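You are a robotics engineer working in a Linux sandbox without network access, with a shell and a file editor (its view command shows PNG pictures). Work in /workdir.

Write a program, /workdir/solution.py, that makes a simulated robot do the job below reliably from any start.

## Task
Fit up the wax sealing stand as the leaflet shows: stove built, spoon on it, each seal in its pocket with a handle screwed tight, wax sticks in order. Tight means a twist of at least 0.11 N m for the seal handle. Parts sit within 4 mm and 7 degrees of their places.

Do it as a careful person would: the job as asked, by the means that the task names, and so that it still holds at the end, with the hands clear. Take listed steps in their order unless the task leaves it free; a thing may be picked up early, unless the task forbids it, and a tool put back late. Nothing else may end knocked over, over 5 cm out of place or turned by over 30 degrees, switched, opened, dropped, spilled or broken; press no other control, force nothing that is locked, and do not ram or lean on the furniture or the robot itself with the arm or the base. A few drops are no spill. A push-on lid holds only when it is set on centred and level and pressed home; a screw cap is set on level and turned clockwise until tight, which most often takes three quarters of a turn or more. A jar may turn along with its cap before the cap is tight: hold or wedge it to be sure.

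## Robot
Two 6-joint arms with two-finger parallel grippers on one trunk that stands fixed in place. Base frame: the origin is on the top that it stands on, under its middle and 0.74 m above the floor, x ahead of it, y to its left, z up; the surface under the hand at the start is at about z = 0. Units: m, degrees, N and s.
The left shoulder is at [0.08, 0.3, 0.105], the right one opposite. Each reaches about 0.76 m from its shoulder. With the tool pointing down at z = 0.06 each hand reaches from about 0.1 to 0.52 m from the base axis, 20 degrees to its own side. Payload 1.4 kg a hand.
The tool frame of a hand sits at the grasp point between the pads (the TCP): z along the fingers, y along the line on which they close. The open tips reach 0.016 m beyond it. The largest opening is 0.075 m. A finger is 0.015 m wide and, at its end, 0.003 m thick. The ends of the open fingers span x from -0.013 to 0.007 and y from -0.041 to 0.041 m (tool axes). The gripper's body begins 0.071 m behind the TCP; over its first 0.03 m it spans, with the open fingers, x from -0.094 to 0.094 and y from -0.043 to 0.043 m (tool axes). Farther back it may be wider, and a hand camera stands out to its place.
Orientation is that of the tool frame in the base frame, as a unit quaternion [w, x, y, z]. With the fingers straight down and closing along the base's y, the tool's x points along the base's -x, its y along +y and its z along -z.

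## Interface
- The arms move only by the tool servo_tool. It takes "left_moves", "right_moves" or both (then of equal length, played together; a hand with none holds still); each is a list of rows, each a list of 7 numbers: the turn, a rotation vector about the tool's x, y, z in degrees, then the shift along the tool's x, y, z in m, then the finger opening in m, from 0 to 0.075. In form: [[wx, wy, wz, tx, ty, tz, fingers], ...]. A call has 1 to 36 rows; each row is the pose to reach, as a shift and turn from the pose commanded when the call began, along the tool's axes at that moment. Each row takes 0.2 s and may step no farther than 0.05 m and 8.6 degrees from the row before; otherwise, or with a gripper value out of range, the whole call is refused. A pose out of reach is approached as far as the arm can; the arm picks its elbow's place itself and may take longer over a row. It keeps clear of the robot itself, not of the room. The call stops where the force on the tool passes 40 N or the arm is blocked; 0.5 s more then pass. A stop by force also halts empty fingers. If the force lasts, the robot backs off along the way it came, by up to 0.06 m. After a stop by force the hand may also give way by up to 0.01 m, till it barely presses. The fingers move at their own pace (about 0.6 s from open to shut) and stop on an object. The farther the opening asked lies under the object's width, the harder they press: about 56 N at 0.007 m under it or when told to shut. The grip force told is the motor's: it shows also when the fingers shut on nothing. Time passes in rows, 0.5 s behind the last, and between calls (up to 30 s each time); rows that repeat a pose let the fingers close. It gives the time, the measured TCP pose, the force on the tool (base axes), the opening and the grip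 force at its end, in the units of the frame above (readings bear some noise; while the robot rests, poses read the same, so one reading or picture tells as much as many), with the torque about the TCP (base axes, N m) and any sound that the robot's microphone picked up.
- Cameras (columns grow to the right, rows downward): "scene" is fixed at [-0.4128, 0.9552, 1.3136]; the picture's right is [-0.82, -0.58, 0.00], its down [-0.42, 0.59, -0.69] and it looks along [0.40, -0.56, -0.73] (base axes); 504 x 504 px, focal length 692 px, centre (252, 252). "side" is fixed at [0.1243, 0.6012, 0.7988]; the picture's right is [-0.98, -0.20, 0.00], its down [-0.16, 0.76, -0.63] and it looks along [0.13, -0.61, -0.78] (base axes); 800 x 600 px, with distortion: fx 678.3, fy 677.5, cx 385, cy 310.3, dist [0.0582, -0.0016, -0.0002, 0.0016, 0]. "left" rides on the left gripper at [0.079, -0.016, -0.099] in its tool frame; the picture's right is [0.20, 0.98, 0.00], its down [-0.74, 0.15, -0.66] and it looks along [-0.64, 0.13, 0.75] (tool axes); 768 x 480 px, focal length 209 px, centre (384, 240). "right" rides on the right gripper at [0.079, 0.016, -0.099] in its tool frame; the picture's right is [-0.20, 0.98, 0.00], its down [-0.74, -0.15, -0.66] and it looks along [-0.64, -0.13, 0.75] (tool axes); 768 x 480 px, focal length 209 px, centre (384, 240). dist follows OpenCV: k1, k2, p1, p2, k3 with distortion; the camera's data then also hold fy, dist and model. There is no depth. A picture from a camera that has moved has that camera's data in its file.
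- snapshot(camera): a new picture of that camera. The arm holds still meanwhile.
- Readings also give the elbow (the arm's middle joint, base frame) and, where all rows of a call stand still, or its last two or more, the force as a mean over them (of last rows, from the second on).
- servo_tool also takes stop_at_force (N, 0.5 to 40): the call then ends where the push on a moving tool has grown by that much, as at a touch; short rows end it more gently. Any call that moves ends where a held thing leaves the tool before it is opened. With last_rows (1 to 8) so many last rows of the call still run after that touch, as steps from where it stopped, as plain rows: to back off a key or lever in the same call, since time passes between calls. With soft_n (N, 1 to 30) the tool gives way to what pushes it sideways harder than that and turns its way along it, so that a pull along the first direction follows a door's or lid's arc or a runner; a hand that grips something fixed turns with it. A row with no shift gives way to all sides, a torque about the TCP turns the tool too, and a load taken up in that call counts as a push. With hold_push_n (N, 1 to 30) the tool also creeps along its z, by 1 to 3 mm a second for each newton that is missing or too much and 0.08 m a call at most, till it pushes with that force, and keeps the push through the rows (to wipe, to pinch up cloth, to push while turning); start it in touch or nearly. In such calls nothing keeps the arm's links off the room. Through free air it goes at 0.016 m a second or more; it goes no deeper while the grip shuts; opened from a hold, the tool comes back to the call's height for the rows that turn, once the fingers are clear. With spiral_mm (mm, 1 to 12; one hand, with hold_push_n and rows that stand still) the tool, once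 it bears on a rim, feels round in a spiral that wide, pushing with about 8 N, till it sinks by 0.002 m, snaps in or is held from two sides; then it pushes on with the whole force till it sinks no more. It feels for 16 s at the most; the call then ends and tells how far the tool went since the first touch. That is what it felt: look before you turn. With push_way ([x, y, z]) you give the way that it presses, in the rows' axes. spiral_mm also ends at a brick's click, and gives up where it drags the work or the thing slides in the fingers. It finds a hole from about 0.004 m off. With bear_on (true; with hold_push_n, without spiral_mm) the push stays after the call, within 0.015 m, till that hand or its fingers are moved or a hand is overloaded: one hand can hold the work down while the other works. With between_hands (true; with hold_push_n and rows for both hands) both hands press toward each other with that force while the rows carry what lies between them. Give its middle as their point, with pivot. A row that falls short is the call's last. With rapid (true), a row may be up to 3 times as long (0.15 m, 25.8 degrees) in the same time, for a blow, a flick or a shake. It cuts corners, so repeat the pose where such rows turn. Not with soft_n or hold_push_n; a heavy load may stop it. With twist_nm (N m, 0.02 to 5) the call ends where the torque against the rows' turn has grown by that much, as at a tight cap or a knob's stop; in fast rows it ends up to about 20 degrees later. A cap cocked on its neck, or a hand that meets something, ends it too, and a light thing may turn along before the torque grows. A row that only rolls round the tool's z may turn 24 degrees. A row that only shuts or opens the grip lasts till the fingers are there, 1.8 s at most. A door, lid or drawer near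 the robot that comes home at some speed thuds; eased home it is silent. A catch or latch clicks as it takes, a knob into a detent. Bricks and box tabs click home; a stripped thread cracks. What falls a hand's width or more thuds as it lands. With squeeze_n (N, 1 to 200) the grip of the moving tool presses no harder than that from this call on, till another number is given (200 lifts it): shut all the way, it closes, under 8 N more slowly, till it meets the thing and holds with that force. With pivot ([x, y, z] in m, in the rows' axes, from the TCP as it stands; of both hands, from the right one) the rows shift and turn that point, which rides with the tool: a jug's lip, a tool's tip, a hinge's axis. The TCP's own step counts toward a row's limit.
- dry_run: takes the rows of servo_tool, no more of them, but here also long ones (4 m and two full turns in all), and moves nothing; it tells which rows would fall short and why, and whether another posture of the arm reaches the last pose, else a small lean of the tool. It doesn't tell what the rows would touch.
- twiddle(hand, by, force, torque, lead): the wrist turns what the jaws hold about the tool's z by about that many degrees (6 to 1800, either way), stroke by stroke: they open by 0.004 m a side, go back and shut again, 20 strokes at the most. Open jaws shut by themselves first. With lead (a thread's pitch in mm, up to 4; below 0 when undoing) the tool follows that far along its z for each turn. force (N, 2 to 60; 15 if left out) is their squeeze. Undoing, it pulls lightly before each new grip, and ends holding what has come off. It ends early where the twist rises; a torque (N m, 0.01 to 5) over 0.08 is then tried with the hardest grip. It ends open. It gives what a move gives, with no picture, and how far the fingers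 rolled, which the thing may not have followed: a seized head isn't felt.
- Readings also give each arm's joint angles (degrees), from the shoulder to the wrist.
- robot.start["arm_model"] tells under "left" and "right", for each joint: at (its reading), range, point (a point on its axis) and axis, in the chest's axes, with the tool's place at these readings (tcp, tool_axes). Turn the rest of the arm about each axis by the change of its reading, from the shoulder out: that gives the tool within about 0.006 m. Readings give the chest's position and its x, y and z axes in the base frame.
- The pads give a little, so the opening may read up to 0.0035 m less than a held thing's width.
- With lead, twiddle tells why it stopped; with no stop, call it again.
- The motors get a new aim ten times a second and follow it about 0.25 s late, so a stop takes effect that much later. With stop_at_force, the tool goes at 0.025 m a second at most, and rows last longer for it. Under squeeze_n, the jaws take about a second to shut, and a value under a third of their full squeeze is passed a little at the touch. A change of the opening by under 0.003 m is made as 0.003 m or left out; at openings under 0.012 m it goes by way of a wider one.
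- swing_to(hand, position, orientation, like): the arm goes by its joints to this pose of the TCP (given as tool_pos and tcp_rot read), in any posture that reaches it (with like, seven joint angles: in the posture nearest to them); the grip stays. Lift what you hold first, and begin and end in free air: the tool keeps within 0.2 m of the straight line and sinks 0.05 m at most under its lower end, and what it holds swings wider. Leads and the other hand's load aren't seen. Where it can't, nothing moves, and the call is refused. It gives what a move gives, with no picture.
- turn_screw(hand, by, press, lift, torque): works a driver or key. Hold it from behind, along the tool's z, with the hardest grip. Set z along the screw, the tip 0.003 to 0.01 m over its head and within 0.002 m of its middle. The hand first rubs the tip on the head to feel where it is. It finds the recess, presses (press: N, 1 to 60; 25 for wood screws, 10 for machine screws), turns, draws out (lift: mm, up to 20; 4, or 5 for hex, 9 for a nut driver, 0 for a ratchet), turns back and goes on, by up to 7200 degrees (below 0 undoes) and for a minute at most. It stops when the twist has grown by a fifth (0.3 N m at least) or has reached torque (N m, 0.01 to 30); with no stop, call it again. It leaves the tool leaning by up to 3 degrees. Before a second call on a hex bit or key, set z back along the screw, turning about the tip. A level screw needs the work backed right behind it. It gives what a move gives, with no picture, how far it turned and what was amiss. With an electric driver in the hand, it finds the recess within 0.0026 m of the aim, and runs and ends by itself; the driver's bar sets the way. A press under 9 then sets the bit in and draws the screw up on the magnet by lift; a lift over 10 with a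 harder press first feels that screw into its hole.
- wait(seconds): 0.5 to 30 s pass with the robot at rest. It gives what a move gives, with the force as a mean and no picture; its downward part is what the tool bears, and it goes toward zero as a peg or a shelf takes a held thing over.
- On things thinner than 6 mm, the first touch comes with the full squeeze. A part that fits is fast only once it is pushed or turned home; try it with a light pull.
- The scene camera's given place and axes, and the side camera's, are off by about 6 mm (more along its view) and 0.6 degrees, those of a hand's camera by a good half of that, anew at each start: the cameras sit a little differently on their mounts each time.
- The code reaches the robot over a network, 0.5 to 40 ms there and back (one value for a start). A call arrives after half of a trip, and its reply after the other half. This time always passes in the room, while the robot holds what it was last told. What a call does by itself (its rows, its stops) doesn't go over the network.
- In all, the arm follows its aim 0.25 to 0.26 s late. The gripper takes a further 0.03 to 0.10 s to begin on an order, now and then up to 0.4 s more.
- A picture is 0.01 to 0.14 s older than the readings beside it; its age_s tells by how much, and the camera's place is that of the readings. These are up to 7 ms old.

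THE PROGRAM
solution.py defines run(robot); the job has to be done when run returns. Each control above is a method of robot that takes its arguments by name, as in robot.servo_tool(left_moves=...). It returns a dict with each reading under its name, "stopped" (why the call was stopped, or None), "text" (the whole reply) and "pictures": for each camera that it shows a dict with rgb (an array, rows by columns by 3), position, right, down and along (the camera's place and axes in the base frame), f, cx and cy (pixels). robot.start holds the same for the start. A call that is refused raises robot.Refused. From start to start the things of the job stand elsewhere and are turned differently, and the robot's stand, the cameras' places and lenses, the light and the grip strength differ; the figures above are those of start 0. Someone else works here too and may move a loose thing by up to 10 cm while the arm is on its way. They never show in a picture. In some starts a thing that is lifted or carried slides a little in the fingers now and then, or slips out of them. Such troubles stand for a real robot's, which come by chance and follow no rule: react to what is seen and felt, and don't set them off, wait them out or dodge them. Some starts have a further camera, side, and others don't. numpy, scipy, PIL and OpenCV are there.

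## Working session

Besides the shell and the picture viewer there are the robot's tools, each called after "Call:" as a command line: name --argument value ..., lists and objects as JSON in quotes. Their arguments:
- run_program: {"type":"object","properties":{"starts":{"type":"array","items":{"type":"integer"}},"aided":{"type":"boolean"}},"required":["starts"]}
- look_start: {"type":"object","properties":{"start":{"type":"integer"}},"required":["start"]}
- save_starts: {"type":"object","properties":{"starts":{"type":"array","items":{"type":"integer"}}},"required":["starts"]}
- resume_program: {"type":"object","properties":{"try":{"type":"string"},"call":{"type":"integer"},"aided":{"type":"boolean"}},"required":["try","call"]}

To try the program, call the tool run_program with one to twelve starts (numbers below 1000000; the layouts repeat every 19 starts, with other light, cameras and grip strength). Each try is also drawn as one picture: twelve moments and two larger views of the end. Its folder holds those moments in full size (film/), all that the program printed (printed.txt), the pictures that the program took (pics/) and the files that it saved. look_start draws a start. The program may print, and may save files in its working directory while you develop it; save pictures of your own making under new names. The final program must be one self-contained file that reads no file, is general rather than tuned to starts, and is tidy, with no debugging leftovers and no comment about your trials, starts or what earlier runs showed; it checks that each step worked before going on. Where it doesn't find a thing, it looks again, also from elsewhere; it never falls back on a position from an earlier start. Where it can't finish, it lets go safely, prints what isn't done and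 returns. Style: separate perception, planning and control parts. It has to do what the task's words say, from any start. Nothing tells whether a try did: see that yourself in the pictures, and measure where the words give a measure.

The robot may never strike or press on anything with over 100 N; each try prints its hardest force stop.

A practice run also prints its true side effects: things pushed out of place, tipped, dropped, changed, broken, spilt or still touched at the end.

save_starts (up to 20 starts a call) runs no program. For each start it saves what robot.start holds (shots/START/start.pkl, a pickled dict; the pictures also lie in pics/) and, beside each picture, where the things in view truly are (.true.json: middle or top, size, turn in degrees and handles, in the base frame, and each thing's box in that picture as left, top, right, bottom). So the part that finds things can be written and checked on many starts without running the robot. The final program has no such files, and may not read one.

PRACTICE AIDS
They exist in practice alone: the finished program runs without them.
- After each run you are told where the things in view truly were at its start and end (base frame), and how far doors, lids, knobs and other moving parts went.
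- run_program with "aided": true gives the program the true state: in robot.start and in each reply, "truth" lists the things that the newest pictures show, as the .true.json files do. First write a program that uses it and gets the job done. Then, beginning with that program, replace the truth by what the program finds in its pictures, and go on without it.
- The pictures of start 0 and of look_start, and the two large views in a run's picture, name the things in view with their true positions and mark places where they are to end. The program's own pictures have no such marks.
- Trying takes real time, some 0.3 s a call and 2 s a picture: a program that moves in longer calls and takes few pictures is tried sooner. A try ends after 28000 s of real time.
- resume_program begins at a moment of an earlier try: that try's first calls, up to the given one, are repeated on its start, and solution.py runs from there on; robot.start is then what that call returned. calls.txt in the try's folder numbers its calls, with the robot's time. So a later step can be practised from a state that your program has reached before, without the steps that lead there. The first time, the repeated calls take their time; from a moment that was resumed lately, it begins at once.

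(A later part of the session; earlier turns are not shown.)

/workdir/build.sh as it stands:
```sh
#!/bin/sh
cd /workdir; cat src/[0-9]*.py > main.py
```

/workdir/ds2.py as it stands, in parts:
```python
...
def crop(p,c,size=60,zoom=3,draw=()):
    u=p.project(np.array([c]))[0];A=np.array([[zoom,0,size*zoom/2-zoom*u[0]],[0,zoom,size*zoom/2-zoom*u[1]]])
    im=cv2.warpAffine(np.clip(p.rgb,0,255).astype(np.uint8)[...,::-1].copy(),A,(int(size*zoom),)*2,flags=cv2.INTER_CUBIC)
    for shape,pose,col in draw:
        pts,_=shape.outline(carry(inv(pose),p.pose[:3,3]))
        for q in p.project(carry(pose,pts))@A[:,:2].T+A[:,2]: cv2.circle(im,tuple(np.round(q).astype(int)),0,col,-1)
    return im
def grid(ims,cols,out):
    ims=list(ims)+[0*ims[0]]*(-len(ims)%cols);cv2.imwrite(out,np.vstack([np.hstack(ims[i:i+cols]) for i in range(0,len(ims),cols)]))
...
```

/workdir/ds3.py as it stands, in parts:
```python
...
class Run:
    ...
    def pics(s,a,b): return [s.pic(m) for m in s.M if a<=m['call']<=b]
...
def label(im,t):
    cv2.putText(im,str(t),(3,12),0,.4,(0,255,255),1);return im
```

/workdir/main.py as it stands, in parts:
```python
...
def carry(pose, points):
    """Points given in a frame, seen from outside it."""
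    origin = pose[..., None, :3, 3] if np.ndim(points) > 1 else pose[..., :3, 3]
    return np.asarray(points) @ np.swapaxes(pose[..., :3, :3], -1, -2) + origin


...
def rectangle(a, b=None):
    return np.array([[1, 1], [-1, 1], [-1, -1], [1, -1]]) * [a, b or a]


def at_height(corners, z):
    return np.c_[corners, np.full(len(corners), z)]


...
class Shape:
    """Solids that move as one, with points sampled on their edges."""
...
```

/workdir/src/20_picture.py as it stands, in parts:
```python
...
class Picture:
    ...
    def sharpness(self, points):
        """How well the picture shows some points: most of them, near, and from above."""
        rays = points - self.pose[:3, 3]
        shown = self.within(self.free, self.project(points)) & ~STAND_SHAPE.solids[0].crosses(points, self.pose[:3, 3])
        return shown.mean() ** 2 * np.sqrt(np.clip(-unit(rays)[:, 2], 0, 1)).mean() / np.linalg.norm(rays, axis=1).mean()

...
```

```bash
cd /workdir && cat src/70_skills.py
```

```text
def ramp(*stages):
    """A stroke through stages, each a tool pose, a force, and the number of rows that lead to it."""
    stroke = [stages[0][:2]]
    for (start, before, _), (end, after, rows) in zip(stages, stages[1:]):
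        stroke += [(nudged(start, gap(end, start) * share), before + (after - before) * share)
                   for share in np.arange(1, rows + 1) / rows]
    return stroke


class Worker:
    """The two arms, the first at work and the second parked, and what they can do with a part."""

    PUSH = 2.0  # N: enough to feel a part into its seat, too little to shove the stand
    EMPTY = 0.003  # the opening under which the fingers hold nothing
    TWIST, SCREW_SQUEEZE = 0.13, 25  # N m over the free twist; N, at which the pads slip before a thread is overloaded
    # How far from its last place a part is sought, how far beyond the board, and from what distance.
    SEARCHES = (0.13, 0.05, 0.28), (0.24, 0.09, 0.24), (np.inf, 0.05, 0.31), (np.inf, 0.13, 0.23)

    def __init__(self, robot, scene):
        self.scene = scene
        self.arms = [Arm(robot, side, scene) for side in ('right', 'left')]
        self.expect_parked()

    # ---- getting about

    def expect_parked(self):
        for arm, other in self.arms, self.arms[::-1]:
            arm.kinematics.other = other.kinematics.capsules(other.kinematics.parked)

    def park(self, arm):
        if np.abs(arm.kinematics.parked - arm.joints).max() > rad(5):
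            arm.follow(plan_route(arm, arm.kinematics.parked, arm.fingers, Relief(self.scene.bodies())))

    def use(self, arm):
        if arm is not self.arms[0]:
            self.park(self.arms[0])
            self.arms.reverse()

    def get_bearings(self):
        """Have each arm find the stand and calibrate itself on it; returns the pictures taken."""
        pictures = []
        for arm in self.arms:
            arm.follow(joint_steps(arm.joints, arm.kinematics.rest - rad([0, 16, -6, 0, 0, 0])))
        for arm in self.arms[::-1]:
            side = np.sign(arm.kinematics.base[1])

            def move(x, y, z, roll, pitch):
                yaw = heading(np.array([x, side * y]) - arm.calibration.state[:2]) + side * rad(roll)
                arm.follow(joint_steps(arm.joints, arm.path_of(tool_pose((x, side * y, z), yaw, rad(pitch)))))

            for view in (-0.06, 0.13, 0.17, 10, 10), (-0.09, 0.05, 0.18, 20, 15), (-0.08, 0.2, 0.18, -20, 15):
                move(*view)
                if arm.find_stand():
                    break
            else:
                raise Trouble('the stand is not in sight')
            for view in (-0.05, 0.05, 0.15, 40, 25), (-0.11, 0.08, 0.15, -20, 10), (-0.04, 0.11, 0.15, 10, 25):
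                move(*view)
                pictures.append(arm.look())
            self.scene.robot = frame(np.r_[arm.calibration.state[:2] - arm.kinematics.base, 0])
            if arm is not self.arms[0]:
                self.park(arm)
        return pictures

    # ---- looking around

    def survey(self, points, distance, times, pictures=(), least=1):
        """Add to pictures till each point is seen so many times, from different sides and within a distance."""
        lookouts = Lookouts(self.arms, points, distance, Relief(self.scene.bodies()))
        pictures = [picture for picture in pictures if picture.located]
        for picture in pictures:
            lookouts.note(picture)
        while len(pictures) < 30 and (lookout := lookouts.next(self.arms[0], times, least)):
            arm, tool = lookout
            try:
                self.use(arm)
                arm.fingers = FULL_OPENING
                arm.travel(tool)
            except Refusal:
                continue
            if arm.look().located:
                pictures.append(arm.picture)
                lookouts.note(arm.picture)
        log(' survey', len(points), distance, len(pictures), (lookouts.counts < times).sum())
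        return pictures

    def review(self, parts):
        """Look at some parts afresh; returns the pictures."""
        parts = [part for part in parts if part.pose is not None]
        if not parts:
            return []
        pictures = self.survey(np.array([carry(self.scene.pose(part), part.kind.middle) for part in parts]), 0.24, 2)
        for part in parts if pictures else ():
            self.scene.track(part, pictures)
        return pictures

    def seek(self, parts, pictures=()):
        """Look for those of some parts that are lost: near where they were, then everywhere."""
        for radius, margin, distance in self.SEARCHES:
            lost, points = [part for part in parts if part.pose is None], self.scene.ground(margin)
            apart = np.min([np.linalg.norm(points[:, :2] - part.last[:2, 3], axis=1) for part in lost if part.last is not None]
                           + [np.full(len(points), np.inf)], 0)
            if lost and (apart <= radius).any():
                pictures = self.survey(points[apart <= radius], distance, 1, pictures, 2)
                if pictures:
                    Finder(self.scene, pictures).find(lost)
                log(' seek', radius, [(p.kind.name, p.pose is not None and (carry(p.pose, p.kind.middle) * 1e3).round(), p.pose is not None and true_at(p, self.scene)) for p in lost])
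                pictures = ()
        for part in parts:
            part.last = None

    # ---- taking, holding and letting go

    def pick(self, part, plan):
        arm, pictures, planned = plan.arm, [], part.pose
        self.use(arm)
        arm.fingers = min(plan.width + 2 * FINGER_ROOM, FULL_OPENING)
        arm.travel(backed(part.pose @ plan.grasp, HOVER))
        for height in (HOVER, 0.012, 0, 0, 0):
            if pictures:
                arm.line(backed(part.pose @ plan.grasp, height))
            pictures.append(arm.look())
            self.scene.track(part, pictures, 8 * (height == HOVER))
            if part.pose is None or not part.kind.near(part.pose, planned, 0.005, 12):
                raise Trouble(f'the {part.kind.name} is not where it was')
            miss = gap(arm.tool, backed(part.pose @ plan.grasp, height))
            log('  pick', height, fmt(miss), pictures[-1].counts)
            if height == 0 and np.linalg.norm(miss[:3]) < 0.0016:
                break
        arm.grip(0, part.kind.squeeze)
        arm.load = Load(part, inv(arm.tool) @ part.pose, arm.opening)
        arm.load.pose[1, 3] -= carry(arm.load.pose, plan.grasp[:3, 3])[1]
        part.pose = None
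        log('  gripped', arm.opening, plan.width)
        if not -0.0045 < arm.opening - plan.width < 0.002:
            self.let_go(arm)
            raise Trouble(f'the {part.kind.name} is not gripped as planned')
        self.regard(arm, arm.look(), 0)
        arm.line(backed(arm.tool, 0.008), backed(arm.tool, HOVER), step=0.008)
        self.regard(arm, arm.look())

    def fit_load(self, arm, views, tries):
        """Fit the held part to pictures, given with their cameras' poses in the tool."""
        screens = [(shape, inv(arm.tool) @ pose) for shape, pose in self.scene.screens(arm.held)]
        return fit_in_hand(arm.load.part.kind, arm.load.pose, views, screens, tries)

    def regard(self, arm, picture, tries=20):
        """See by the hand's own camera whether the held part has slid."""
        load = arm.load
        if arm.opening < self.EMPTY:
            raise Trouble(f'the {load.part.kind.name} has slipped out')
        fit = self.fit_load(arm, [(picture, picture.mount)], tries)
        slide = np.linalg.norm(carry(fit.pose - load.pose, load.part.kind.shape.corners), axis=1).max()
        load.doubtful |= slide > 0.0015 or (tries > 0 and fit.support < 0.3) or abs(arm.opening - load.opening) > 0.0015
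        log('   in hand', fmt(gap(fit.pose, load.pose)), fit.count, '%.2f' % fit.support, '%.1f' % (slide * 1e3), arm.opening, 'DOUBT' * int(load.doubtful), true_held(arm, fit.pose))
        load.pose, load.opening = fit.pose, arm.opening

    def witness(self, arm):
        """Have the other arm look at the held part from the side: the hand's own camera cannot tell how far it slid."""
        other, load, views = self.arms[1], arm.load, [(arm.picture, arm.picture.mount)]
        other.kinematics.other, other.fingers = arm.kinematics.capsules(arm.joints), FULL_OPENING
        load.part.pose = arm.held
        for tool in plan_side_views(other, arm, Relief(self.scene.bodies()))[:20:4]:
            try:
                other.travel(tool)
            except Refusal:
                continue
            picture = other.look()
            camera = inv(arm.tool) @ picture.pose
            hulls = [on_finger(hull, np.sign(camera[1, 3]), arm.opening) for hull in FINGER_HULLS] + [BODY_HULL]
            picture.leave_out(carry(arm.tool, hull) for hull in hulls)
            if picture.located:
                views.append((picture, camera))
                break
        self.park(other)
        self.expect_parked()
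        load.part.pose = None
        fit = self.fit_load(arm, views, 60)
        log('   WITNESS', len(views), (views[-1][1][:3, 3] * 1e3).round(), fmt(gap(fit.pose, load.pose)), fit.count, '%.2f' % fit.support, true_held(arm, fit.pose))
        load.pose, load.doubtful = fit.pose, False
        if fit.support < 0.25:
            raise Trouble(f'it is not clear how the {load.part.kind.name} sits in the hand')

    def let_go(self, arm):
        """Open the fingers, back off, and see where the part has come to rest."""
        part, part.pose = arm.load.part, arm.held
        arm.load = None
        arm.grip(max(arm.opening, 0.008) + 0.002 + 2 * FINGER_ROOM)
        first = arm.look()
        self.back_off(arm)
        self.scene.track(part, [first, arm.look()])

    @staticmethod
    def back_off(arm):
        for height in (HOVER, 0.02, 0.01):
            try:
                return arm.line(backed(arm.tool, height), step=0.008)
            except Refusal:
                continue

    def set_down(self, arm, target):
        """Put the held part on the board at a pose."""
        arm.travel(backed(target @ inv(arm.load.pose), 0.015))
        self.regard(arm, arm.look())
        tool = target @ inv(arm.load.pose)
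        arm.press(ramp((arm.tool, 0 * Z, 0), (shifted(tool, 0.003 * Z), 0 * Z, 3), (tool, -Z, 3), (tool, 0 * Z, 1)), 0 * Z)
        self.let_go(arm)

    def free_hands(self):
        """Get the working hand clear and empty, and the other arm parked."""
        arm = self.arms[0]
        self.park(self.arms[1])
        self.expect_parked()
        if arm.load:
            arm.load.part.pose = None
            arm.grip(0, arm.load.part.kind.squeeze)
            if arm.opening < self.EMPTY:
                self.scene.lose(arm.load.part, arm.held)
                arm.load = None
        if not arm.load and arm.fingers == 0:
            arm.grip(arm.opening + 2 * FINGER_ROOM)
        if arm.tool[2, 3] < 0.14:
            self.back_off(arm)
        if arm.load:
            self.set_down(arm, plan_aside(arm, Relief(self.scene.bodies())))

    def recover(self, place):
        """After trouble at a place: free the hands, see what has become of the parts around, and seek the lost ones."""
        self.scene.landmarks.doubt_stand(0.002)
        for arm in self.arms:
            arm.calibration.doubt_base(0.001)
        self.free_hands()
        pictures = self.review([part for part in self.scene.parts if part.pose is not None
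                                and np.linalg.norm(self.scene.pose(part)[:2, 3] - place[:2]) < 0.12])
        self.seek([part for part in self.scene.parts if part.last is not None], pictures)

    # ---- fitting

    def insert(self, arm, seat, turn):
        """Feel the held part into its seat: leaning, so that its low edge dips in, sliding it home, then upright."""
        def tool(ahead, height, lean):
            return feeling_pose(self.scene.stand @ seat.pose @ turn, seat, lead, ahead, height, lean) @ inv(load.pose)

        load, back, push = arm.load, -0.002 * bool(seat.tilt), -self.PUSH * Z
        clear = 0.003 + np.abs(np.sin(seat.tilt)) * np.abs(load.part.kind.shape.solids[0].rings[0]).max()
        for attempt in range(5):
            leads = plan_lead(arm, seat, self.scene.stand @ seat.pose @ turn, Relief(self.scene.bodies()))
            lead = leads[attempt % len(leads)]
            (arm.line if attempt else arm.travel)(tool(back, clear + 0.008 + 0.006 * load.doubtful, 1))
            self.regard(arm, arm.look())
            if load.doubtful or FORCE_WITNESS:
                self.witness(arm)
            arm.settle(lambda: tool(back, clear, 1), 0.0016 if seat.tilt else 0.001)
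            self.regard(arm, arm.picture)
            log('  hover', deg(heading(lead)).round(), fmt(gap(arm.tool, tool(back, clear, 1))), arm.picture.counts, self.scene.landmarks.stand * 1e3)
            if load.doubtful:
                continue
            slide, foot = self.PUSH * lead * bool(seat.tilt), load.pose[:3, 3]
            stages = [(arm.tool, 0 * Z, 0), (tool(back, 0, 1), 0 * Z, 2), (tool(back, 0, 1), push, 2)]
            if seat.tilt:
                stages += [(tool(0.0005, -0.001, 1), push + slide, 6), (tool(0.0005, -0.003, 0), push + slide / 3, 6)]
            arm.press(ramp(*stages, (tool(0, -min(seat.depth, 0.006), 0), push, 3)), foot)
            self.scene.landmarks.doubt_stand(0.001)
            self.regard(arm, arm.look(), 0)
            log('  felt', fmt(gap(arm.tool, tool(0, 0, 0))), arm.force, self.scene.landmarks.stand * 1e3)
            if gap(arm.tool, tool(0, 0, 0))[2] < -min(0.0025, seat.depth / 2):
                arm.press(ramp((arm.tool, push, 0), (tool(0, -seat.depth, 0), push, 2 + int(seat.depth / 0.004))), foot)
                arm.look()
                log('  down', fmt(gap(arm.tool, tool(0, 0, 0))), arm.force, self.scene.landmarks.stand * 1e3)
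                arm.press(ramp((arm.tool, push, 0), (arm.tool, 0 * Z, 2)), foot)
                return
            arm.press(ramp((arm.tool, push, 0), (arm.tool, 0 * Z, 1), (shifted(arm.tool, 0.008 * Z), 0 * Z, 3)), foot)
            load.doubtful |= attempt == 1
        raise Trouble(f'the {load.part.kind.name} does not go in')

    def tighten(self, handle):
        """Screw a handle down stroke by stroke, till two strokes in a row meet the twist."""
        arm, arc = plan_strokes(self.arms, self.scene.pose(handle), Relief(self.scene.bodies([handle])))
        if arm is None:
            raise Trouble('no arm can turn the handle')
        self.use(arm)
        opening = arm.fingers = 0.026 + 2 * FINGER_ROOM
        arm.travel(backed(self.scene.pose(handle) @ arc[0], 0.025))
        arm.look()
        log('  strokes', arm.side, len(arc), deg(arm.path_of(self.scene.pose(handle) @ arc[[0, -1]])).round().tolist())
        arm.settle(lambda: self.scene.pose(handle) @ arc[0], 0.0025)
        bulb, bottom = carry(inv(arc[0]), 0.055 * Z), handle.seat.pose[2, 3] - handle.seat.thread
        turned_by, firm, free = 0, 0, []
        while turned_by < 6 and firm < 2:
            stroke = arc[:6] if firm else arc
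            miss = gap(arm.tool, self.scene.pose(handle) @ arc[0])
            arm.grip(0, self.SCREW_SQUEEZE)
            if not 0.021 < arm.opening < 0.028:
                raise Trouble('the handle is not gripped as planned')
            arm.press([(tool, -Z) for tool in self.scene.pose(handle) @ stroke], bulb)
            firm = firm + 1 if arm.moment[2] - np.median(free or 0) > self.TWIST else 0
            free += [arm.moment[2]] * (not firm)
            log('   stroke', '%.2f' % turned_by, fmt(miss), arm.opening, '%.2f' % arm.moment[2], self.scene.landmarks.stand * 1e3, true_at(handle, self.scene))
            arm.grip(opening)
            self.scene.landmarks.doubt_stand(0.0003)
            share = (len(stroke) - 1) / STROKE_STEPS
            turned_by, handle.pose[2, 3] = turned_by + share, max(bottom, handle.pose[2, 3] - share * THREAD_PITCH)
            if firm < 2:
                arm.follow(arm.path_of(self.scene.pose(handle) @ stroke[-2::-1]))
            arm.look()
        beside = arm.picture
        self.back_off(arm)
        self.scene.track(handle, [beside, arm.look()])
        handle.tight = firm == 2 and handle.seat is not None and handle.pose[2, 3] < bottom + 0.0025
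        if not handle.tight:
            raise Trouble('the handle does not screw down tight')
```

```bash
cd /workdir && cat xp.py ds3.py ds2.py solution.py dev.py tmp/show.sh tmp/ctx.sh tmp/sub.py
```

```text
"""helpers for experiments"""
import sys,time,pickle,traceback
from main import *
from dev import Logged
np.set_printoptions(suppress=True,precision=1,linewidth=200)
LOG=[]
def say(*a):
    with open('my.txt','a') as f: print(*a,file=f)
def fmt(g): return f'{g[:3]*1e3} {deg(g[3:])}'
def view(a,x,y,z,roll=0,pitch=0):
    return tool_pose([x,y,z],heading(np.array([x,y])-a.calibration.state[:2])+rad(roll),rad(pitch))
def anchor(a):
    sg=1 if a.side=='left' else -1
    a.line(view(a,-0.05,sg*0.29,0.17,0,5),view(a,-0.06,sg*0.13,0.17,sg*10,5),step=.03)
    assert a.find_stand()
    for v in [(-.04,sg*.04,.15,sg*40,20),(-.1,sg*.08,.14,-sg*20,5),(-.02,sg*.1,.14,sg*10,25)]:
        try: a.line(view(a,*v),step=.03,turn=rad(6));a.look()
        except Trouble: say('unreachable',v)
def settle(a,T,tol=.001,n=4):
    for k in range(n):
        a.line(T);a.look();e=gap(a.tool,T);say('   settle',fmt(e))
        if np.linalg.norm(e[:3])<tol: break
def truth(robot,name,near=None):
    S=np.array([t['centre'] for t in robot.start['truth'] if t['name']=='sealing stand'][0])*[1,1,0]
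    for n,k,r in robot.log[::-1]:
        c=[t for t in r.get('truth',[]) if t['name']==name]
        if c:
            t=min(c,key=lambda t:np.linalg.norm((t['centre']-S)[:2]-near[:2])) if near is not None else c[0]
            return '(%.0f %.0f %.0f y%.0f t%.0f)'%(*(np.array(t['centre'])-S)*1e3,t['yaw'],t['tilt'])
def wrapped(go):
    def run(robot):
        robot=Logged(robot);with_truth(robot)
        try: go(robot)
        except Exception: say(traceback.format_exc())
        finally: robot.save();pickle.dump(PICS,open('pics.pkl','wb'))
    return run
def ramp(a,b,n):
    g=gap(b[0],a[0]);return [(nudged(a[0],g*k/n),a[1]+(b[1]-a[1])*k/n) for k in range(0,n+1)]

def true_parts(robot,scene):
    """seed the scene from the truth"""
    T={}
    for n,k,r in robot.log:
        for t in r.get('truth',[]): T[(t['name'],)+tuple(np.round(np.array(t['centre'][:2])/.01))]=t
    S=np.array([t['centre'] for t in T.values() if t['name']=='sealing stand'][0])*[1,1,0]
    
    K={'tea light':TEA_LIGHT,'stove plate':PLATE,'seal handle':HANDLE,'melting spoon':SPOON,'stove leg':LEG,'sealing wax stick':STICKS['red'],**{k.name:k for k in SEALS.values()}}
    for t in T.values():
        if t['name'] not in K: continue
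        k=K[t['name']];c=np.array(t['centre'])-S;R=spin(Z,rad(t['yaw']+{'hexagon seal':30,'oval seal':90,'melting spoon':180}.get(t['name'],0)))@spin(Y,rad(t['tilt']))
        if any(p.pose is not None and p.kind.name[-5:]==k.name[-5:] and np.linalg.norm(carry(p.pose,k.middle)-c)<.01 for p in scene.parts): continue
        k=STICKS[['blue','red','green'][int(round((c[0]+.03)/.045))]] if 'stick' in t['name'] else k
        P=frame(c-R@k.middle,R);next(p for p in scene.parts if p.kind is k and p.pose is None).pose=P
def reyaw(scene,part,pics):
    k=part.kind;c=carry(part.pose,k.middle);best=None
    for a in rad(np.arange(0,360,10)):
        P=turned(part.pose,Z*a,c)
        f=fit_shape(k.shape,P,doubt([.002]*3,[3,3,6],lever=P[:3,:3]@k.middle),[(p,p.pose) for p in pics],reaches=(4,2))
        if best is None or f.support>best.support: best=f
    part.pose=best.pose;say('reyaw',best.support,best.count)
def in_hand(a):
    p=a.look();k=a.load.part.kind
    f=fit_shape(k.shape,a.load.pose,doubt([.0007,.0003,.0007],[.5,1.5,.5],lever=-a.load.pose[:3,3]),[(p,p.mount)])
    say('   in hand',fmt(gap(f.pose,a.load.pose)),f.count,'%.2f'%f.support);a.load.pose=f.pose
def pick(scene,part,plan):
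    a=plan.arm;a.fingers=min(plan.width+2*FINGER_ROOM,.075)
    a.travel(backed(part.pose@plan.grasp,HOVER));pics=[]
    for h in (None,.012,0,0):
        if h is not None: a.line(backed(part.pose@plan.grasp,h))
        pics.append(a.look());f=scene.track(part,pics);e=gap(a.tool,backed(part.pose@plan.grasp,HOVER if h is None else h))
        say('  pick',h,fmt(e),f.count,'%.2f'%f.support,pics[-1].counts)
        if h==0 and np.linalg.norm(e[:3])<.0015: break
    r=a.grip(0,part.kind.squeeze);a.load=Load(part,inv(a.tool)@part.pose);a.load.pose[1,3]-=carry(a.load.pose,plan.grasp[:3,3])[1];part.pose=None
    say('  gripped',a.opening,r[a.side+'_gripper_force']);in_hand(a)
    a.line(backed(a.tool,HOVER));in_hand(a)

import main
_f0=main.Arm.follow
def _follow(s,path,**o):
    q0=s.joints.copy();r=_f0(s,path,**o)
    with open('moves.txt','a') as f: print(int(s.side=='left'),*s.joints,*(s.joints-q0),*(s.aim-s.joints),*s.slack,*(s.joints-s.calibration.PLAY*s.slack-path[-1]),*s.bias,file=f)
    return r
main.Arm.follow=_follow

PICS=[]
_l0=main.Arm.look
def _look(s,picture=None):
    p=_l0(s,picture);p.call=len(s.robot.log)-1
    PICS.append(dict(call=p.call,side=s.side,pose=p.pose,mount=p.mount,opening=p.opening,located=p.located,counts=p.counts,stand=s.scene.landmarks.stand.copy(),tool=s.tool,load=s.load and (s.load.part.kind.name,s.load.pose.copy())));return p
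main.Arm.look=_look
def with_truth(robot):
    def TRUE(part,scene):
        n='sealing wax stick' if 'stick' in part.kind.name else part.kind.name
        return truth(robot,n,carry(scene.pose(part),part.kind.middle)) if 'truth' in robot.start else ''
    def HELD(arm,pose):
        if 'truth' not in robot.start: return ''
        k=arm.load.part.kind;n='sealing wax stick' if 'stick' in k.name else k.name
        S=np.array([t['centre'] for t in robot.start['truth'] if t['name']=='sealing stand'][0])*[1,1,0]
        P=arm.tool@pose;c=carry(P,k.middle)
        r=[r for n_,k_,r in robot.log[::-1][:40] if n_=='snapshot'][:1]
        c_=[t for t in (r[0].get('truth',[]) if r else []) if t['name']==n]
        if not c_: return 'T?'
        t=min(c_,key=lambda t:np.linalg.norm(t['centre']-S-c))
        return 'T(%.0f %.0f %.0f t%.0f/%.0f)'%(*(c-t['centre']+S)*1e3,deg(angle_between(P[:3,2],Z)),t['tilt'])
    def NOW(job): return '%.0f/%d'%([r['time_s'] for n,k,r in robot.log if 'time_s' in r][-1],len(robot.log)-1)
    main.TRUE,main.HELD,main.NOW=TRUE,HELD,NOW
from ds2 import *
class Run:
    def __init__(s,run):
        d=s.d=glob.glob(f'/workdir/runs/{run}')[0];s.L=pickle.load(open(d+'/log.pkl','rb'));s.M=pickle.load(open(d+'/pics.pkl','rb'))
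        files=[f for f in sorted(glob.glob(d+'/pics/*.png'),key=lambda f:int(f.split('/')[-1].split('_')[0])) if '/000_' not in f]
        s.F=dict(zip([i for i,l in enumerate(s.L) if l[0]=='snapshot'],files))
        s.S=next((np.array(t['centre'])*[1,1,0] for n,k,r in s.L for t in r.get('truth',[]) if t['name']=='sealing stand'),None)
    def pic(s,m):
        data=dict(s.L[m['call']][2]['pictures'][m['side']]);data['rgb']=cv2.imread(s.F[m['call']])[...,::-1]
        p=Picture(data,m['mount'],m['opening']);p.pose,p.located,p.meta,p.file,p.call=m['pose'],m['located'],m,s.F[m['call']],m['call']
        p.truth=[dict(t,centre=np.array(t['centre'])-s.S) for t in s.L[m['call']][2].get('truth',[])]
        return p
    def pics(s,a,b): return [s.pic(m) for m in s.M if a<=m['call']<=b]
    def scene(s,p):
        sc=Scene();sc.landmarks.stand=p.meta['stand'].copy();sc.unseen=[];sc.robot=frame([-s.S[0],-s.S[1],0]);return sc
def label(im,t):
    cv2.putText(im,str(t),(3,12),0,.4,(0,255,255),1);return im
import sys,pickle,glob,json
sys.path.insert(0,'/workdir')
from main import *
import main
main.log=lambda *a:print(*a)
def load(run,sel=None):
    d=glob.glob(f'/workdir/runs/{run}*')[0];L=pickle.load(open(d+'/log.pkl','rb'));M=pickle.load(open(d+'/pics.pkl','rb'))
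    files=[f for f in sorted(glob.glob(d+'/pics/*.png'),key=lambda f:int(f.split('/')[-1].split('_')[0])) if '/000_' not in f]
    snaps=[i for i,l in enumerate(L) if l[0]=='snapshot'];assert len(files)==len(snaps),(len(files),len(snaps));F=dict(zip(snaps,files));P=[]
    for n,m in enumerate(M):
        if sel is not None and n not in sel: continue
        data=dict(L[m['call']][2]['pictures'][m['side']]);data['rgb']=cv2.imread(F[m['call']])[...,::-1]
        p=Picture(data,m['mount'],m['opening']);p.pose,p.located,p.meta,p.file,p.n=m['pose'],m['located'],m,F[m['call']],n;P.append(p)
    T={}
    for n,k,r in L:
        for t in r.get('truth',[]): T.setdefault((t['name'],)+tuple(np.round(np.array(t['centre'][:2])/.01)),t)
    S=[np.array(t['centre'])*[1,1,0] for t in T.values() if t['name']=='sealing stand']
    return P,[dict(t,centre=np.array(t['centre'])-S[0]) for t in T.values()] if S else []
RUNS=['017_start%d'%i for i in (22,24,27,28,29,31,33,37)]
def crop(p,c,size=60,zoom=3,draw=()):
    u=p.project(np.array([c]))[0];A=np.array([[zoom,0,size*zoom/2-zoom*u[0]],[0,zoom,size*zoom/2-zoom*u[1]]])
    im=cv2.warpAffine(np.clip(p.rgb,0,255).astype(np.uint8)[...,::-1].copy(),A,(int(size*zoom),)*2,flags=cv2.INTER_CUBIC)
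    for shape,pose,col in draw:
        pts,_=shape.outline(carry(inv(pose),p.pose[:3,3]))
        for q in p.project(carry(pose,pts))@A[:,:2].T+A[:,2]: cv2.circle(im,tuple(np.round(q).astype(int)),0,col,-1)
    return im
def grid(ims,cols,out):
    ims=list(ims)+[0*ims[0]]*(-len(ims)%cols);cv2.imwrite(out,np.vstack([np.hstack(ims[i:i+cols]) for i in range(0,len(ims),cols)]))
KINDS={k.name:k for k in [TEA_LIGHT,PLATE,HANDLE,SPOON,LEG,*SEALS.values(),*STICKS.values()]}
def gt(): return {**pickle.load(open('/workdir/tmp/gt0.pkl','rb')),**pickle.load(open('/workdir/tmp/gt1.pkl','rb'))}
import sys,os; sys.path.insert(0,'/workdir')
from xp import *
main.FORCE_WITNESS=os.getcwd().endswith('start2')
@wrapped
def run(robot):
    Job(robot).do()
import pickle, time, copy
class Logged:
    """logs every call; pictures are left out (they are in pics/)"""
    def __init__(s,robot): s._r=robot; s.log=[('start',{},robot.start)]; s.start=robot.start; s.Refused=robot.Refused
    def __getattr__(s,n):
        f=getattr(s._r,n)
        def g(**k):
            r=f(**k); q=dict(r); q['wall']=time.time()
            if 'pictures' in q: q['pictures']={c:{a:b for a,b in p.items() if a!='rgb'} for c,p in r['pictures'].items()}
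            s.log.append((n,k,q)); return r
        return g
    def save(s): pickle.dump(s.log,open('log.pkl','wb'))
#!/bin/sh
sed -n "$2,$3p" runs/$1/my.txt | grep -v '^      \|stock' | grep -v "${X:-NOTHING}" | sed 's/  */ /g; s/-0\.0/0/g; s/0\.0 /0 /g; s/attempt:[0-9]* //; s/array(//g; s/\.0,/,/g; s/seal handle/H/; s/wax stick//; s/stove //' | cut -c1-${W:-120}
#!/bin/sh
# ctx.sh RUN before after from to : lines around TROUBLE
grep -v '^      \|stock' runs/$1/my.txt | sed 's/  */ /g; s/-0\.0/0/g; s/0\.0 /0 /g; s/attempt:[0-9]* //; s/array(//g' | cut -c1-${W:-130} | grep -n -B$2 -A$3 TROUBLE | sed -n "${4:-1},${5:-60}p"
def sub(f,a,b,n=1):
    f='/workdir/src/'+f if not f.startswith('/') else f
    s=open(f).read();assert s.count(a)>=1,(f,a);open(f,'w').write(s.replace(a,b,n))
def between(f,a,b,new):
    f='/workdir/src/'+f;s=open(f).read();i=s.index(a);j=s.index(b,i) if b else len(s);open(f,'w').write(s[:i]+new+s[j:])
```

```bash
cd /workdir && ./build.sh && wc -l runs/018_start*/my.txt && grep -n "TROUBLE\|END" runs/018_start3/my.txt | cut -c1-130 | sed 's/attempt:[0-9]* //' | tail -22; echo; grep -n "TROUBLE\|END" runs/018_start4/my.txt | cut -c1-130 | sed 's/attempt:[0-9]* //'
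```

```text
   936 runs/018_start1/my.txt
  1231 runs/018_start2/my.txt
   805 runs/018_start3/my.txt
   892 runs/018_start4/my.txt
  3864 total
83:TROUBLE the stove leg does not sit in its place t 232/146 perform:2171 fit:2167
101:TROUBLE the stove leg is not gripped as planned t 270/171 perform:2171 fit:2162 pick:1906
115:TROUBLE the stove leg is not gripped as planned t 296/187 perform:2171 fit:2162 pick:1906
145:TROUBLE the stove leg is not gripped as planned t 328/209 perform:2171 fit:2162 pick:1906
159:TROUBLE the stove leg is not gripped as planned t 354/225 perform:2171 fit:2162 pick:1906
184:TROUBLE stopped in row 5 (right hand): the held thing left the tool; the commanded pose is now the measured one t 382/243 atte
222:TROUBLE stopped in row 9 (right hand): the held thing left the tool; the commanded pose is now the measured one t 421/269 atte
254:TROUBLE the stove leg does not sit in its place t 472/302 perform:2171 fit:2167
297:TROUBLE the stove leg is not gripped as planned t 585/352 perform:2171 fit:2162 pick:1906
326:TROUBLE the stove leg is not gripped as planned t 616/372 perform:2171 fit:2162 pick:1906
345:TROUBLE the stove leg is not gripped as planned t 645/392 perform:2171 fit:2162 pick:1906
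362:TROUBLE the stove leg is not gripped as planned t 670/410 perform:2171 fit:2162 pick:1906
417:TROUBLE the stove leg does not go in t 835/508 perform:2171 fit:2163 insert:2043
451:TROUBLE stopped in row 19 (left hand): the held thing left the tool; the commanded pose is now the measured one t 902/544 atte
563:TROUBLE the seal handle does not sit in its place t 1095/699 perform:2171 fit:2167
574:TROUBLE the robot would be in its own way t 1122/711 perform:2173 tighten:2052 travel:1747 _follow:80 follow:1733
597:TROUBLE the seal handle is not where it was t 1335/783 perform:2171 fit:2162 pick:1894
623:TROUBLE the seal handle does not sit in its place t 1386/819 perform:2171 fit:2167
665:TROUBLE stopped in row 6 (right hand): the held thing left the tool; the commanded pose is now the measured one t 1617/907 att
689:TROUBLE the seal handle does not sit in its place t 1667/945 perform:2171 fit:2167
774:TROUBLE the blue wax stick does not sit in its place t 1992/1104 perform:2171 fit:2167
805:END ['stove leg', 'stove plate', 'melting spoon'] 2083/1137

95:TROUBLE the stove leg does not sit in its place t 234/140 perform:2171 fit:2167
154:TROUBLE stopped in row 5 (right hand): the held thing left the tool; the commanded pose is now the measured one t 322/207 atte
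220:TROUBLE a pose is out of reach t 431/293 perform:2173 tighten:2052 travel:1747 path_of:1679
231:TROUBLE a pose is out of reach t 464/307 perform:2173 tighten:2052 travel:1747 path_of:1679
243:TROUBLE there is no way to take the stove leg to its place t 510/326 perform:2171 fit:2159 plan:2153
255:TROUBLE there is no way to take the stove leg to its place t 536/339 perform:2171 fit:2159 plan:2153
262:TROUBLE there is no way to take the stove leg to its place t 553/350 perform:2171 fit:2159 plan:2153
269:TROUBLE there is no way to take the stove leg to its place t 569/361 perform:2171 fit:2159 plan:2153
276:TROUBLE there is no way to take the stove leg to its place t 586/372 perform:2171 fit:2159 plan:2153
283:TROUBLE there is no way to take the stove leg to its place t 602/383 perform:2171 fit:2159 plan:2153
290:TROUBLE there is no way to take the stove leg to its place t 618/394 perform:2171 fit:2159 plan:2153
298:TROUBLE there is no way to take the stove leg to its place t 635/405 perform:2171 fit:2159 plan:2153
306:TROUBLE there is no way to take the stove leg to its place t 652/416 perform:2171 fit:2159 plan:2153
311:TROUBLE a pose is out of reach t 659/421 perform:2173 tighten:2052 travel:1747 path_of:1679
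316:TROUBLE a pose is out of reach t 672/427 perform:2173 tighten:2052 travel:1747 path_of:1679
320:TROUBLE a pose is out of reach t 686/432 perform:2173 tighten:2052 travel:1747 path_of:1679
327:TROUBLE a pose is out of reach t 699/439 perform:2173 tighten:2052 travel:1747 path_of:1679
332:TROUBLE a pose is out of reach t 707/443 perform:2173 tighten:2052 travel:1747 path_of:1679
337:TROUBLE a pose is out of reach t 718/448 perform:2173 tighten:2052 travel:1747 path_of:1679
429:TROUBLE the melting spoon does not sit in its place t 1281/688 perform:2171 fit:2167
455:TROUBLE the red wax stick does not sit in its place t 1327/718 perform:2171 fit:2167
471:TROUBLE the red wax stick is not where it was t 1348/733 perform:2171 fit:2162 pick:1894
482:TROUBLE the red wax stick is not where it was t 1363/742 perform:2171 fit:2162 pick:1894
525:TROUBLE the red wax stick does not go in t 1488/819 perform:2171 fit:2163 insert:2043
560:TROUBLE the red wax stick does not sit in its place t 1579/876 perform:2171 fit:2167
619:TROUBLE the green wax stick does not sit in its place t 1712/955 perform:2171 fit:2167
643:TROUBLE the green wax stick is not where it was t 1738/966 perform:2171 fit:2162 pick:1894
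670:TROUBLE the green wax stick is not where it was t 1766/980 perform:2171 fit:2162 pick:1894
720:TROUBLE the green wax stick does not go in t 1884/1056 perform:2171 fit:2163 insert:2043
737:TROUBLE there is no way to take the green wax stick to its place t 1927/1078 perform:2171 fit:2159 plan:2153
743:TROUBLE there is no way to take the green wax stick to its place t 1941/1088 perform:2171 fit:2159 plan:2153
767:TROUBLE the green wax stick does not sit in its place t 1990/1127 perform:2171 fit:2167
787:TROUBLE the green wax stick is not where it was t 2034/1146 perform:2171 fit:2159 plan:2150 pick:1894
814:TROUBLE stopped in row 8 (left hand): the held thing left the tool; the commanded pose is now the measured one t 2076/1169 att
841:TROUBLE stopped in row 28 (left hand): the held thing left the tool; the commanded pose is now the measured one t 2122/1194 at
847:TROUBLE there is no way to take the blue wax stick to its place t 2140/1207 perform:2171 fit:2159 plan:2153
852:TROUBLE there is no way to take the blue wax stick to its place t 2153/1218 perform:2171 fit:2159 plan:2153
857:TROUBLE there is no way to take the blue wax stick to its place t 2166/1227 perform:2171 fit:2159 plan:2153
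862:TROUBLE there is no way to take the blue wax stick to its place t 2179/1236 perform:2171 fit:2159 plan:2153
867:TROUBLE there is no way to take the blue wax stick to its place t 2192/1245 perform:2171 fit:2159 plan:2153
872:TROUBLE there is no way to take the blue wax stick to its place t 2205/1254 perform:2171 fit:2159 plan:2153
892:END ['stove leg', 'seal handle', 'green wax stick', 'blue wax stick'] 2267/1275
```

```bash
cd /workdir && tmp/show.sh 018_start4 60 220 | head -120
```

```text
 track leg 1.0 -0.3 -0.1 | 0 -0.1 0 62 0.67
 pick 0.03 1.0 1.1 2.2 | 0 -0.7 0.2 [62 10 6 73]
 track leg 0.4 0 0 | 0.1 0 0 124 0.67
 pick 0.012 0.3 0 1.2 | -0.2 -0.1 0 [66 26 11 67]
 track leg 0.1 0 0 | 0 0 0 185 0.66
 pick 0 -0.3 -0.2 -0.4 | 0.2 0.2 0 [55 16 3 73]
 gripped 0.0067 0.008
 in hand 0.1 0.1 -0.1 | 0 0.1 0 15 0.39 0.1 0.0067 T(2 -0 -0 t0/0)
 in hand 0.3 0.4 -0.2 | -0.2 0.3 0.1 31 0.72 0.6 0.0067 T(2 0 1 t1/1)
 in hand 0 0.2 -0.1 | -0.1 0 0.1 31 0.61 0.2 0.0067 T(1 -1 -0 t10/11)
 in hand 0.1 0.1 -0.1 | -0.1 0.1 0 31 0.57 0.2 0.0067 T(1 -1 0 t10/11)
 hover 150 -0.4 -0.4 0.4 | -0.2 0 0 [75 49 1 33] [-0.7 0.2 5.6]
 in hand 0 0 0 | 0 0 0 19 0.52 0 0.0067 T(1 -1 0 t0/1)
 felt 0.6 -0.3 -10.3 | 0.2 0.2 -0.4 [-0.1 -0.9 0.8] [-1.5 0.6 8.2]
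 down 0.9 -0.3 -20.1 | 0 0.3 -0.1 [ 0.1 -1.4 5.3] [-1.4 0.7 7.6]
 track leg -0.1 0.4 -0.3 | 0.5 0.2 0 113 0.54
 seated 0.7 -0.2 -0.6 | 0.4 0.6 0 (23 14 54 y-108 t0)
leg left 0.95 [[9, 13, 106, 30, 93, 10.0], [31, 11, 106, 32, 89, 5.0]] t 204/117
 track leg 0.9 -0.1 0 | 0 0 0 62 0.73
 pick 0.03 1.0 0.3 1.8 | -0.3 -0.5 0.1 [ 0 15 10 45]
 track leg 0.4 0.2 0 | 0 0 0 124 0.75
 pick 0.012 -0.2 -1.2 1.3 | -0.3 -0.2 -0.1 [ 0 14 14 45]
 track leg 0.2 0.1 0 | 0 0 0 183 0.75
 pick 0 -0.5 -1.2 0.3 | -0.1 -0.1 -0.1 [ 0 8 10 44]
 gripped 0.0067 0.008
 in hand 0 0 0 | 0 0 0 15 0.11 0 0.0067 T(2 -1 -1 t0/0)
 in hand 0.5 0.5 -0.3 | -0.3 0.5 0.1 31 0.68 0.8 0.0067 T(2 -0 -0 t2/1)
 in hand -0.1 0.2 0 | -0.1 -0.1 0.1 31 0.76 0.2 0.0067 T(1 -1 0 t11/11)
 in hand 0.2 0.1 -0.1 | -0.1 0.1 0 31 0.71 0.2 0.0067 T(2 -1 -0 t10/10)
 hover -180 0.2 -0.8 1.2 | 0.1 0 0 [78 47 6 34] [-1.4 0.7 7.7]
 in hand 0 0.1 0 | 0 0 0 17 0.65 0.1 0.0067 T(1 -1 -0 t0/1)
 felt 0.8 0 -11.7 | 0 0.1 0 [-1.3 0.3 0.1] [-1.5 0.8 8. ]
 down 1.1 -0.2 -20.3 | 0 0.3 0.1 [ 0.1 -0.4 5.8] [-1.5 0.7 8.4]
 track leg 3.9 -1.7 1.5 | -2.3 -5.6 0 120 0.63
 seated 5.0 -2.3 0.8 | -2.4 -5.4 0 (0 54 54 y-118 t0)
TROUBLE the leg does not sit in its place t 234/140 perform:2171 fit:2167
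 survey 4 0.24 2 0
 track leg -1.1 0.2 0.7 | 0.1 0.3 0 122 0.63
 track leg 0.1 -0.3 0.7 | -0.2 -0.4 0 122 0.50
 track leg -4.5 1.6 0.3 | 1.7 4.4 0 122 0.66
 track tea light 0.4 -1.0 1.3 | -1.5 -1.0 0 107 0.84
plate left 0.94 [[55, -10, 139, 22, 102, 27.0], [26, 19, 90, 44, 73, -26.0]] t 242/145
 track plate -0.1 0.2 0.2 | 0.1 0 0.1 176 0.91
 pick 0.03 -0.6 -1.6 0.3 | -0.7 -0.3 -0.3 [ 20 9 37 176]
 track plate 0 0 0 | 0 0 0 352 0.91
 pick 0.012 0.3 -0.4 0.2 | -0.2 -0.1 0 [ 0 0 36 136]
 track plate 0.1 0 0 | 0 0 0 528 0.89
 pick 0 1.0 0.6 0.8 | -0.3 0 0.1 [ 0 0 32 108]
 gripped 0.0543 0.055
 in hand -0.1 0.1 -0.1 | 0 0.1 0 140 0.86 0.3 0.0543 T(7 0 0 t0/0)
 in hand -0.1 0 0 | 0 -0.2 0 141 0.82 0.1 0.0543 T(6 -0 0 t1/2)
 in hand 0.1 0 0 | -0.1 0.3 0 141 0.77 0.2 0.0543 T(6 -4 1 t1/1)
 in hand 0 0 0 | -0.1 0 0 141 0.76 0 0.0543 T(5 -3 0 t0/1)
 hover 0 -1.0 -0.3 -1.5 | 0.1 0.4 0.1 [58 55 1 67] [-1.4 0.7 9.1]
 in hand 0 0 0 | 0 -0.2 0 141 0.70 0.1 0.0543 T(5 -3 0 t0/0)
 felt -0.9 0.1 -7.8 | 0 0.1 -0.3 [0.3 0.8 1.8] [-1.6 0.9 11.1]
 down -0.6 0 -7.7 | -0.1 0.1 -0.1 [-0.8 0.4 3.4] [-1.5 0.9 10.2]
 track plate 0.6 -0.4 -0.4 | -0.2 -0.7 0.6 350 0.69
 seated 0 -0.8 0 | -0.4 -0.6 0.5 (17 44 85 y151 t0)
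square seal right 1.12 [[29, -9, 135, 26, 72, -30.0], [42, 33, 78, 44, 107, 38.0]] t 274/172
 track square seal 0 0 0 | 0.1 0 0.6 87 0.80
 pick 0.03 2.5 1.1 1.9 | 0.2 -0.5 -0.6 [ 26 4 0 214]
 track square seal 0 -0.1 0 | 0.1 0 -0.2 174 0.81
 pick 0.012 0.8 0.4 0.5 | 0 -0.3 0.1 [ 12 0 2 211]
 track square seal 0 -0.1 0 | 0 -0.1 -0.2 257 0.82
 pick 0 -0.3 0.2 -0.2 | 0 0 0.5 [ 0 0 2 190]
 gripped 0.0211 0.022
 in hand 0 -0.1 0 | 0.1 -0.1 0 55 0.73 0.1 0.0211 T(-0 0 -0 t0/0)
 in hand -0.1 -0.1 0 | 0.1 -0.1 -0.1 56 0.76 0.1 0.0211 T(0 -1 0 t1/2)
 in hand 0.1 -0.1 0 | 0 0.1 0 55 0.71 0.1 0.0211 T(-0 -0 0 t8/8)
 in hand 0 0 0 | 0 0 0 55 0.68 0 0.0211 T(0 -0 0 t8/8)
 hover -134.0 0.4 -0.7 -0.8 | 0.2 0.1 -0.1 [45 23 5 53] [-1.4 0.9 9.3]
 in hand -0.1 0 0 | 0 -0.1 0 36 0.52 0.1 0.0211 T(-1 -0 -0 t0/0)
 felt -0.4 -0.3 -7.7 | -0.1 0.1 0.2 [ 0.5 -0.3 2.2] [-1.5 0.9 8.1]
 down -0.3 -0.2 -7.7 | -0.2 0.1 0.2 [-0.1 0.4 3.9] [-1.6 0.7 9.1]
 track square seal 0.2 0.1 -0.2 | -0.1 -0.9 0.3 123 0.68
 seated 0.1 -0.2 0.2 | -0.3 -1.0 0.6 (35 -39 45 y91 t0)
hexagon seal right 1.16 [[18, 26, 95, 30, 75, -23.0], [31, 21, 97, 31, 88, 1.0]] t 309/196
 track hexagon seal -0.1 0 0 | 0.1 0.1 0.5 78 0.67
 pick 0.03 3.3 -2.2 1.0 | -0.2 -1.0 -0.8 [71 0 8 54]
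 track hexagon seal 0 0 0 | 0 0 -0.4 167 0.71
 pick 0.012 0 -0.2 0.4 | 0.1 0 0.1 [38 17 0 57]
 track hexagon seal 0 0 0 | 0.1 0 0.2 256 0.74
 pick 0 -0.1 -0.3 -0.4 | -0.1 0 0 [39 7 0 64]
 gripped 0.0241 0.025
 in hand 0.1 0 0 | 0 0 0 60 0.61 0.1 0.0241 T(0 0 -1 t0/0)
 in hand -0.1 0 0 | 0 -0.2 0 60 0.63 0.1 0.0241 T(1 0 0 t1/1)
 STOP stopped in row 5 (right hand): the held thing left the tool; the commanded pose is now the measured one | time_s: 
left_tool_pos: [0.2798, 0.3593, 0.2001]
left_tcp_rot: [0.214, -0.131, 0.968, 0.031]
left_force: [0, -0.6, 0.5]
left_moment: [0, 0.01, 01]
left_opening: 0.0682
left_gripper_force: 0 [ 0.3 -0.3 1.1]
TROUBLE stopped in row 5 (right hand): the held thing left the tool; the commanded pose is now the measured one t 322/20
 survey 1 0.24 2 0
 track square seal 0.4 -0.2 0 | 0.2 -1.4 0.3 128 0.67
 survey 24 0.28 3 2
 seek 0.13 [('hexagon seal', [ 76., -173., 22.]), '(76 -173 23 y-18 t0)')]
hexagon seal right 1.14 [[19, 25, 97, 29, 77, -20.0], [31, 21, 97, 31, 88, 1.0]] t 336/216
 track hexagon seal -0.2 0.1 0.1 | 0 0.1 0.4 89 0.74
 pick 0.03 -1.2 -0.1 -2.2 | -0.2 0 -0.1 [69 27 9 59]
 track hexagon seal 0 0 0 | 0 0 -0.2 178 0.75
 pick 0.012 -1.0 0.9 -0.8 | 0.1 0.1 0.3 [38 9 0 65]
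 track hexagon seal 0 0 0 | 0 0 0 261 0.76
 pick 0 -1.5 0.3 -1.2 | -0.1 0.3 0.3 [40 8 1 65]
 track hexagon seal 0 0 0 | 0 0 0.1 346 0.76
 pick 0 -0.3 0.5 -1.0 | 0.1 0.2 0.2 [40 6 1 64]
 gripped 0.0241 0.025
 in hand -0.1 0 0 | 0 -0.1 0 60 0.57 0.1 0.0241 T(1 0 -0 t0/0)
 in hand -0.1 0 0 | 0 -0.1 0 60 0.65 0.1 0.0241 T(1 0 0 t1/1)
 in hand 0.1 -0.1 0 | 0 0 0 60 0.71 0.1 0.0241 T(-0 0 0 t8/8)
 in hand 0 0 0 | 0 -0.1 0 60 0.72 0 0.0241 T(0 1 -0 t8/8)
 hover -149.0 0.6 -0.7 0.3 | 0.2 0.1 -0.2 [62 12 2 65] [-1.5 0.8 8.9]
 in hand 0.1 0 0 | 0 0.1 0 37 0.54 0.1 0.0241 T(0 -0 -0 t0/0)
 felt -0.5 -0.2 -7.9 | -0.2 0 0.3 [ 0.1 -0.3 3.5] [-1.8 0.6 5.6]
 down -0.4 -0.2 -7.8 | -0.2 -0.1 0.3 [-1.1 -0.5 6. ] [-1.7 0.5 5.4]
 track hexagon seal -0.4 0 -0.2 | 0.5 -0.3 -0.2 122 0.74
 seated -0.5 -0.1 0.1 | 0.4 -0.4 0.3 (34 -105 45 y-29 t0)
oval seal right 1.24 [[50, 19, 102, 41, 75, -38.0], [38, 25, 88, 52, 72, -50.0]] t 367/241
```

```bash
cd /workdir && cat > tmp/r1.py <<'E'
from ds3 import *
R=Run('018_start4')
print(sorted({t['name'] for n,k,r in R.L for t in r.get('truth',[])}))
for t in R.L[0][2]['truth']:
    if 'rack' in t['name'] or 'board' in t['name'] or 'stand' in t['name']: print(t)
ps=R.pics(116,122)+R.pics(1,60)
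ps=sorted(ps,key=lambda p:-p.sharpness(carry(np.eye(4),at_height(rectangle(.058,.04)+[.015,.233],.025))))[:4]
ims=[]
for p in ps:
    rack=Shape(*FITTINGS_SHAPE.solids[1:3])
    ims.append(label(crop(p,[.015,.233,.025],220,2.5,[(rack,np.eye(4),(0,0,255))]),(p.call,p.meta['counts'])))
grid(ims,2,'tmp/a.png')
E
./py tmp/r1.py
```

```text
['blue work board', 'hexagon seal', 'melting spoon', 'oval seal', 'seal handle', 'sealing stand', 'sealing wax stick', 'square seal', 'stove leg', 'stove plate', 'tea light', 'wax sealing stand leaflet']
{'name': 'sealing stand', 'centre': [0.407, 0.04, 0.051], 'size': [0.28, 0.136, 0.084], 'yaw': -90.0, 'tilt': 0, 'foot_top_z': [0.009, 0.093]}
```

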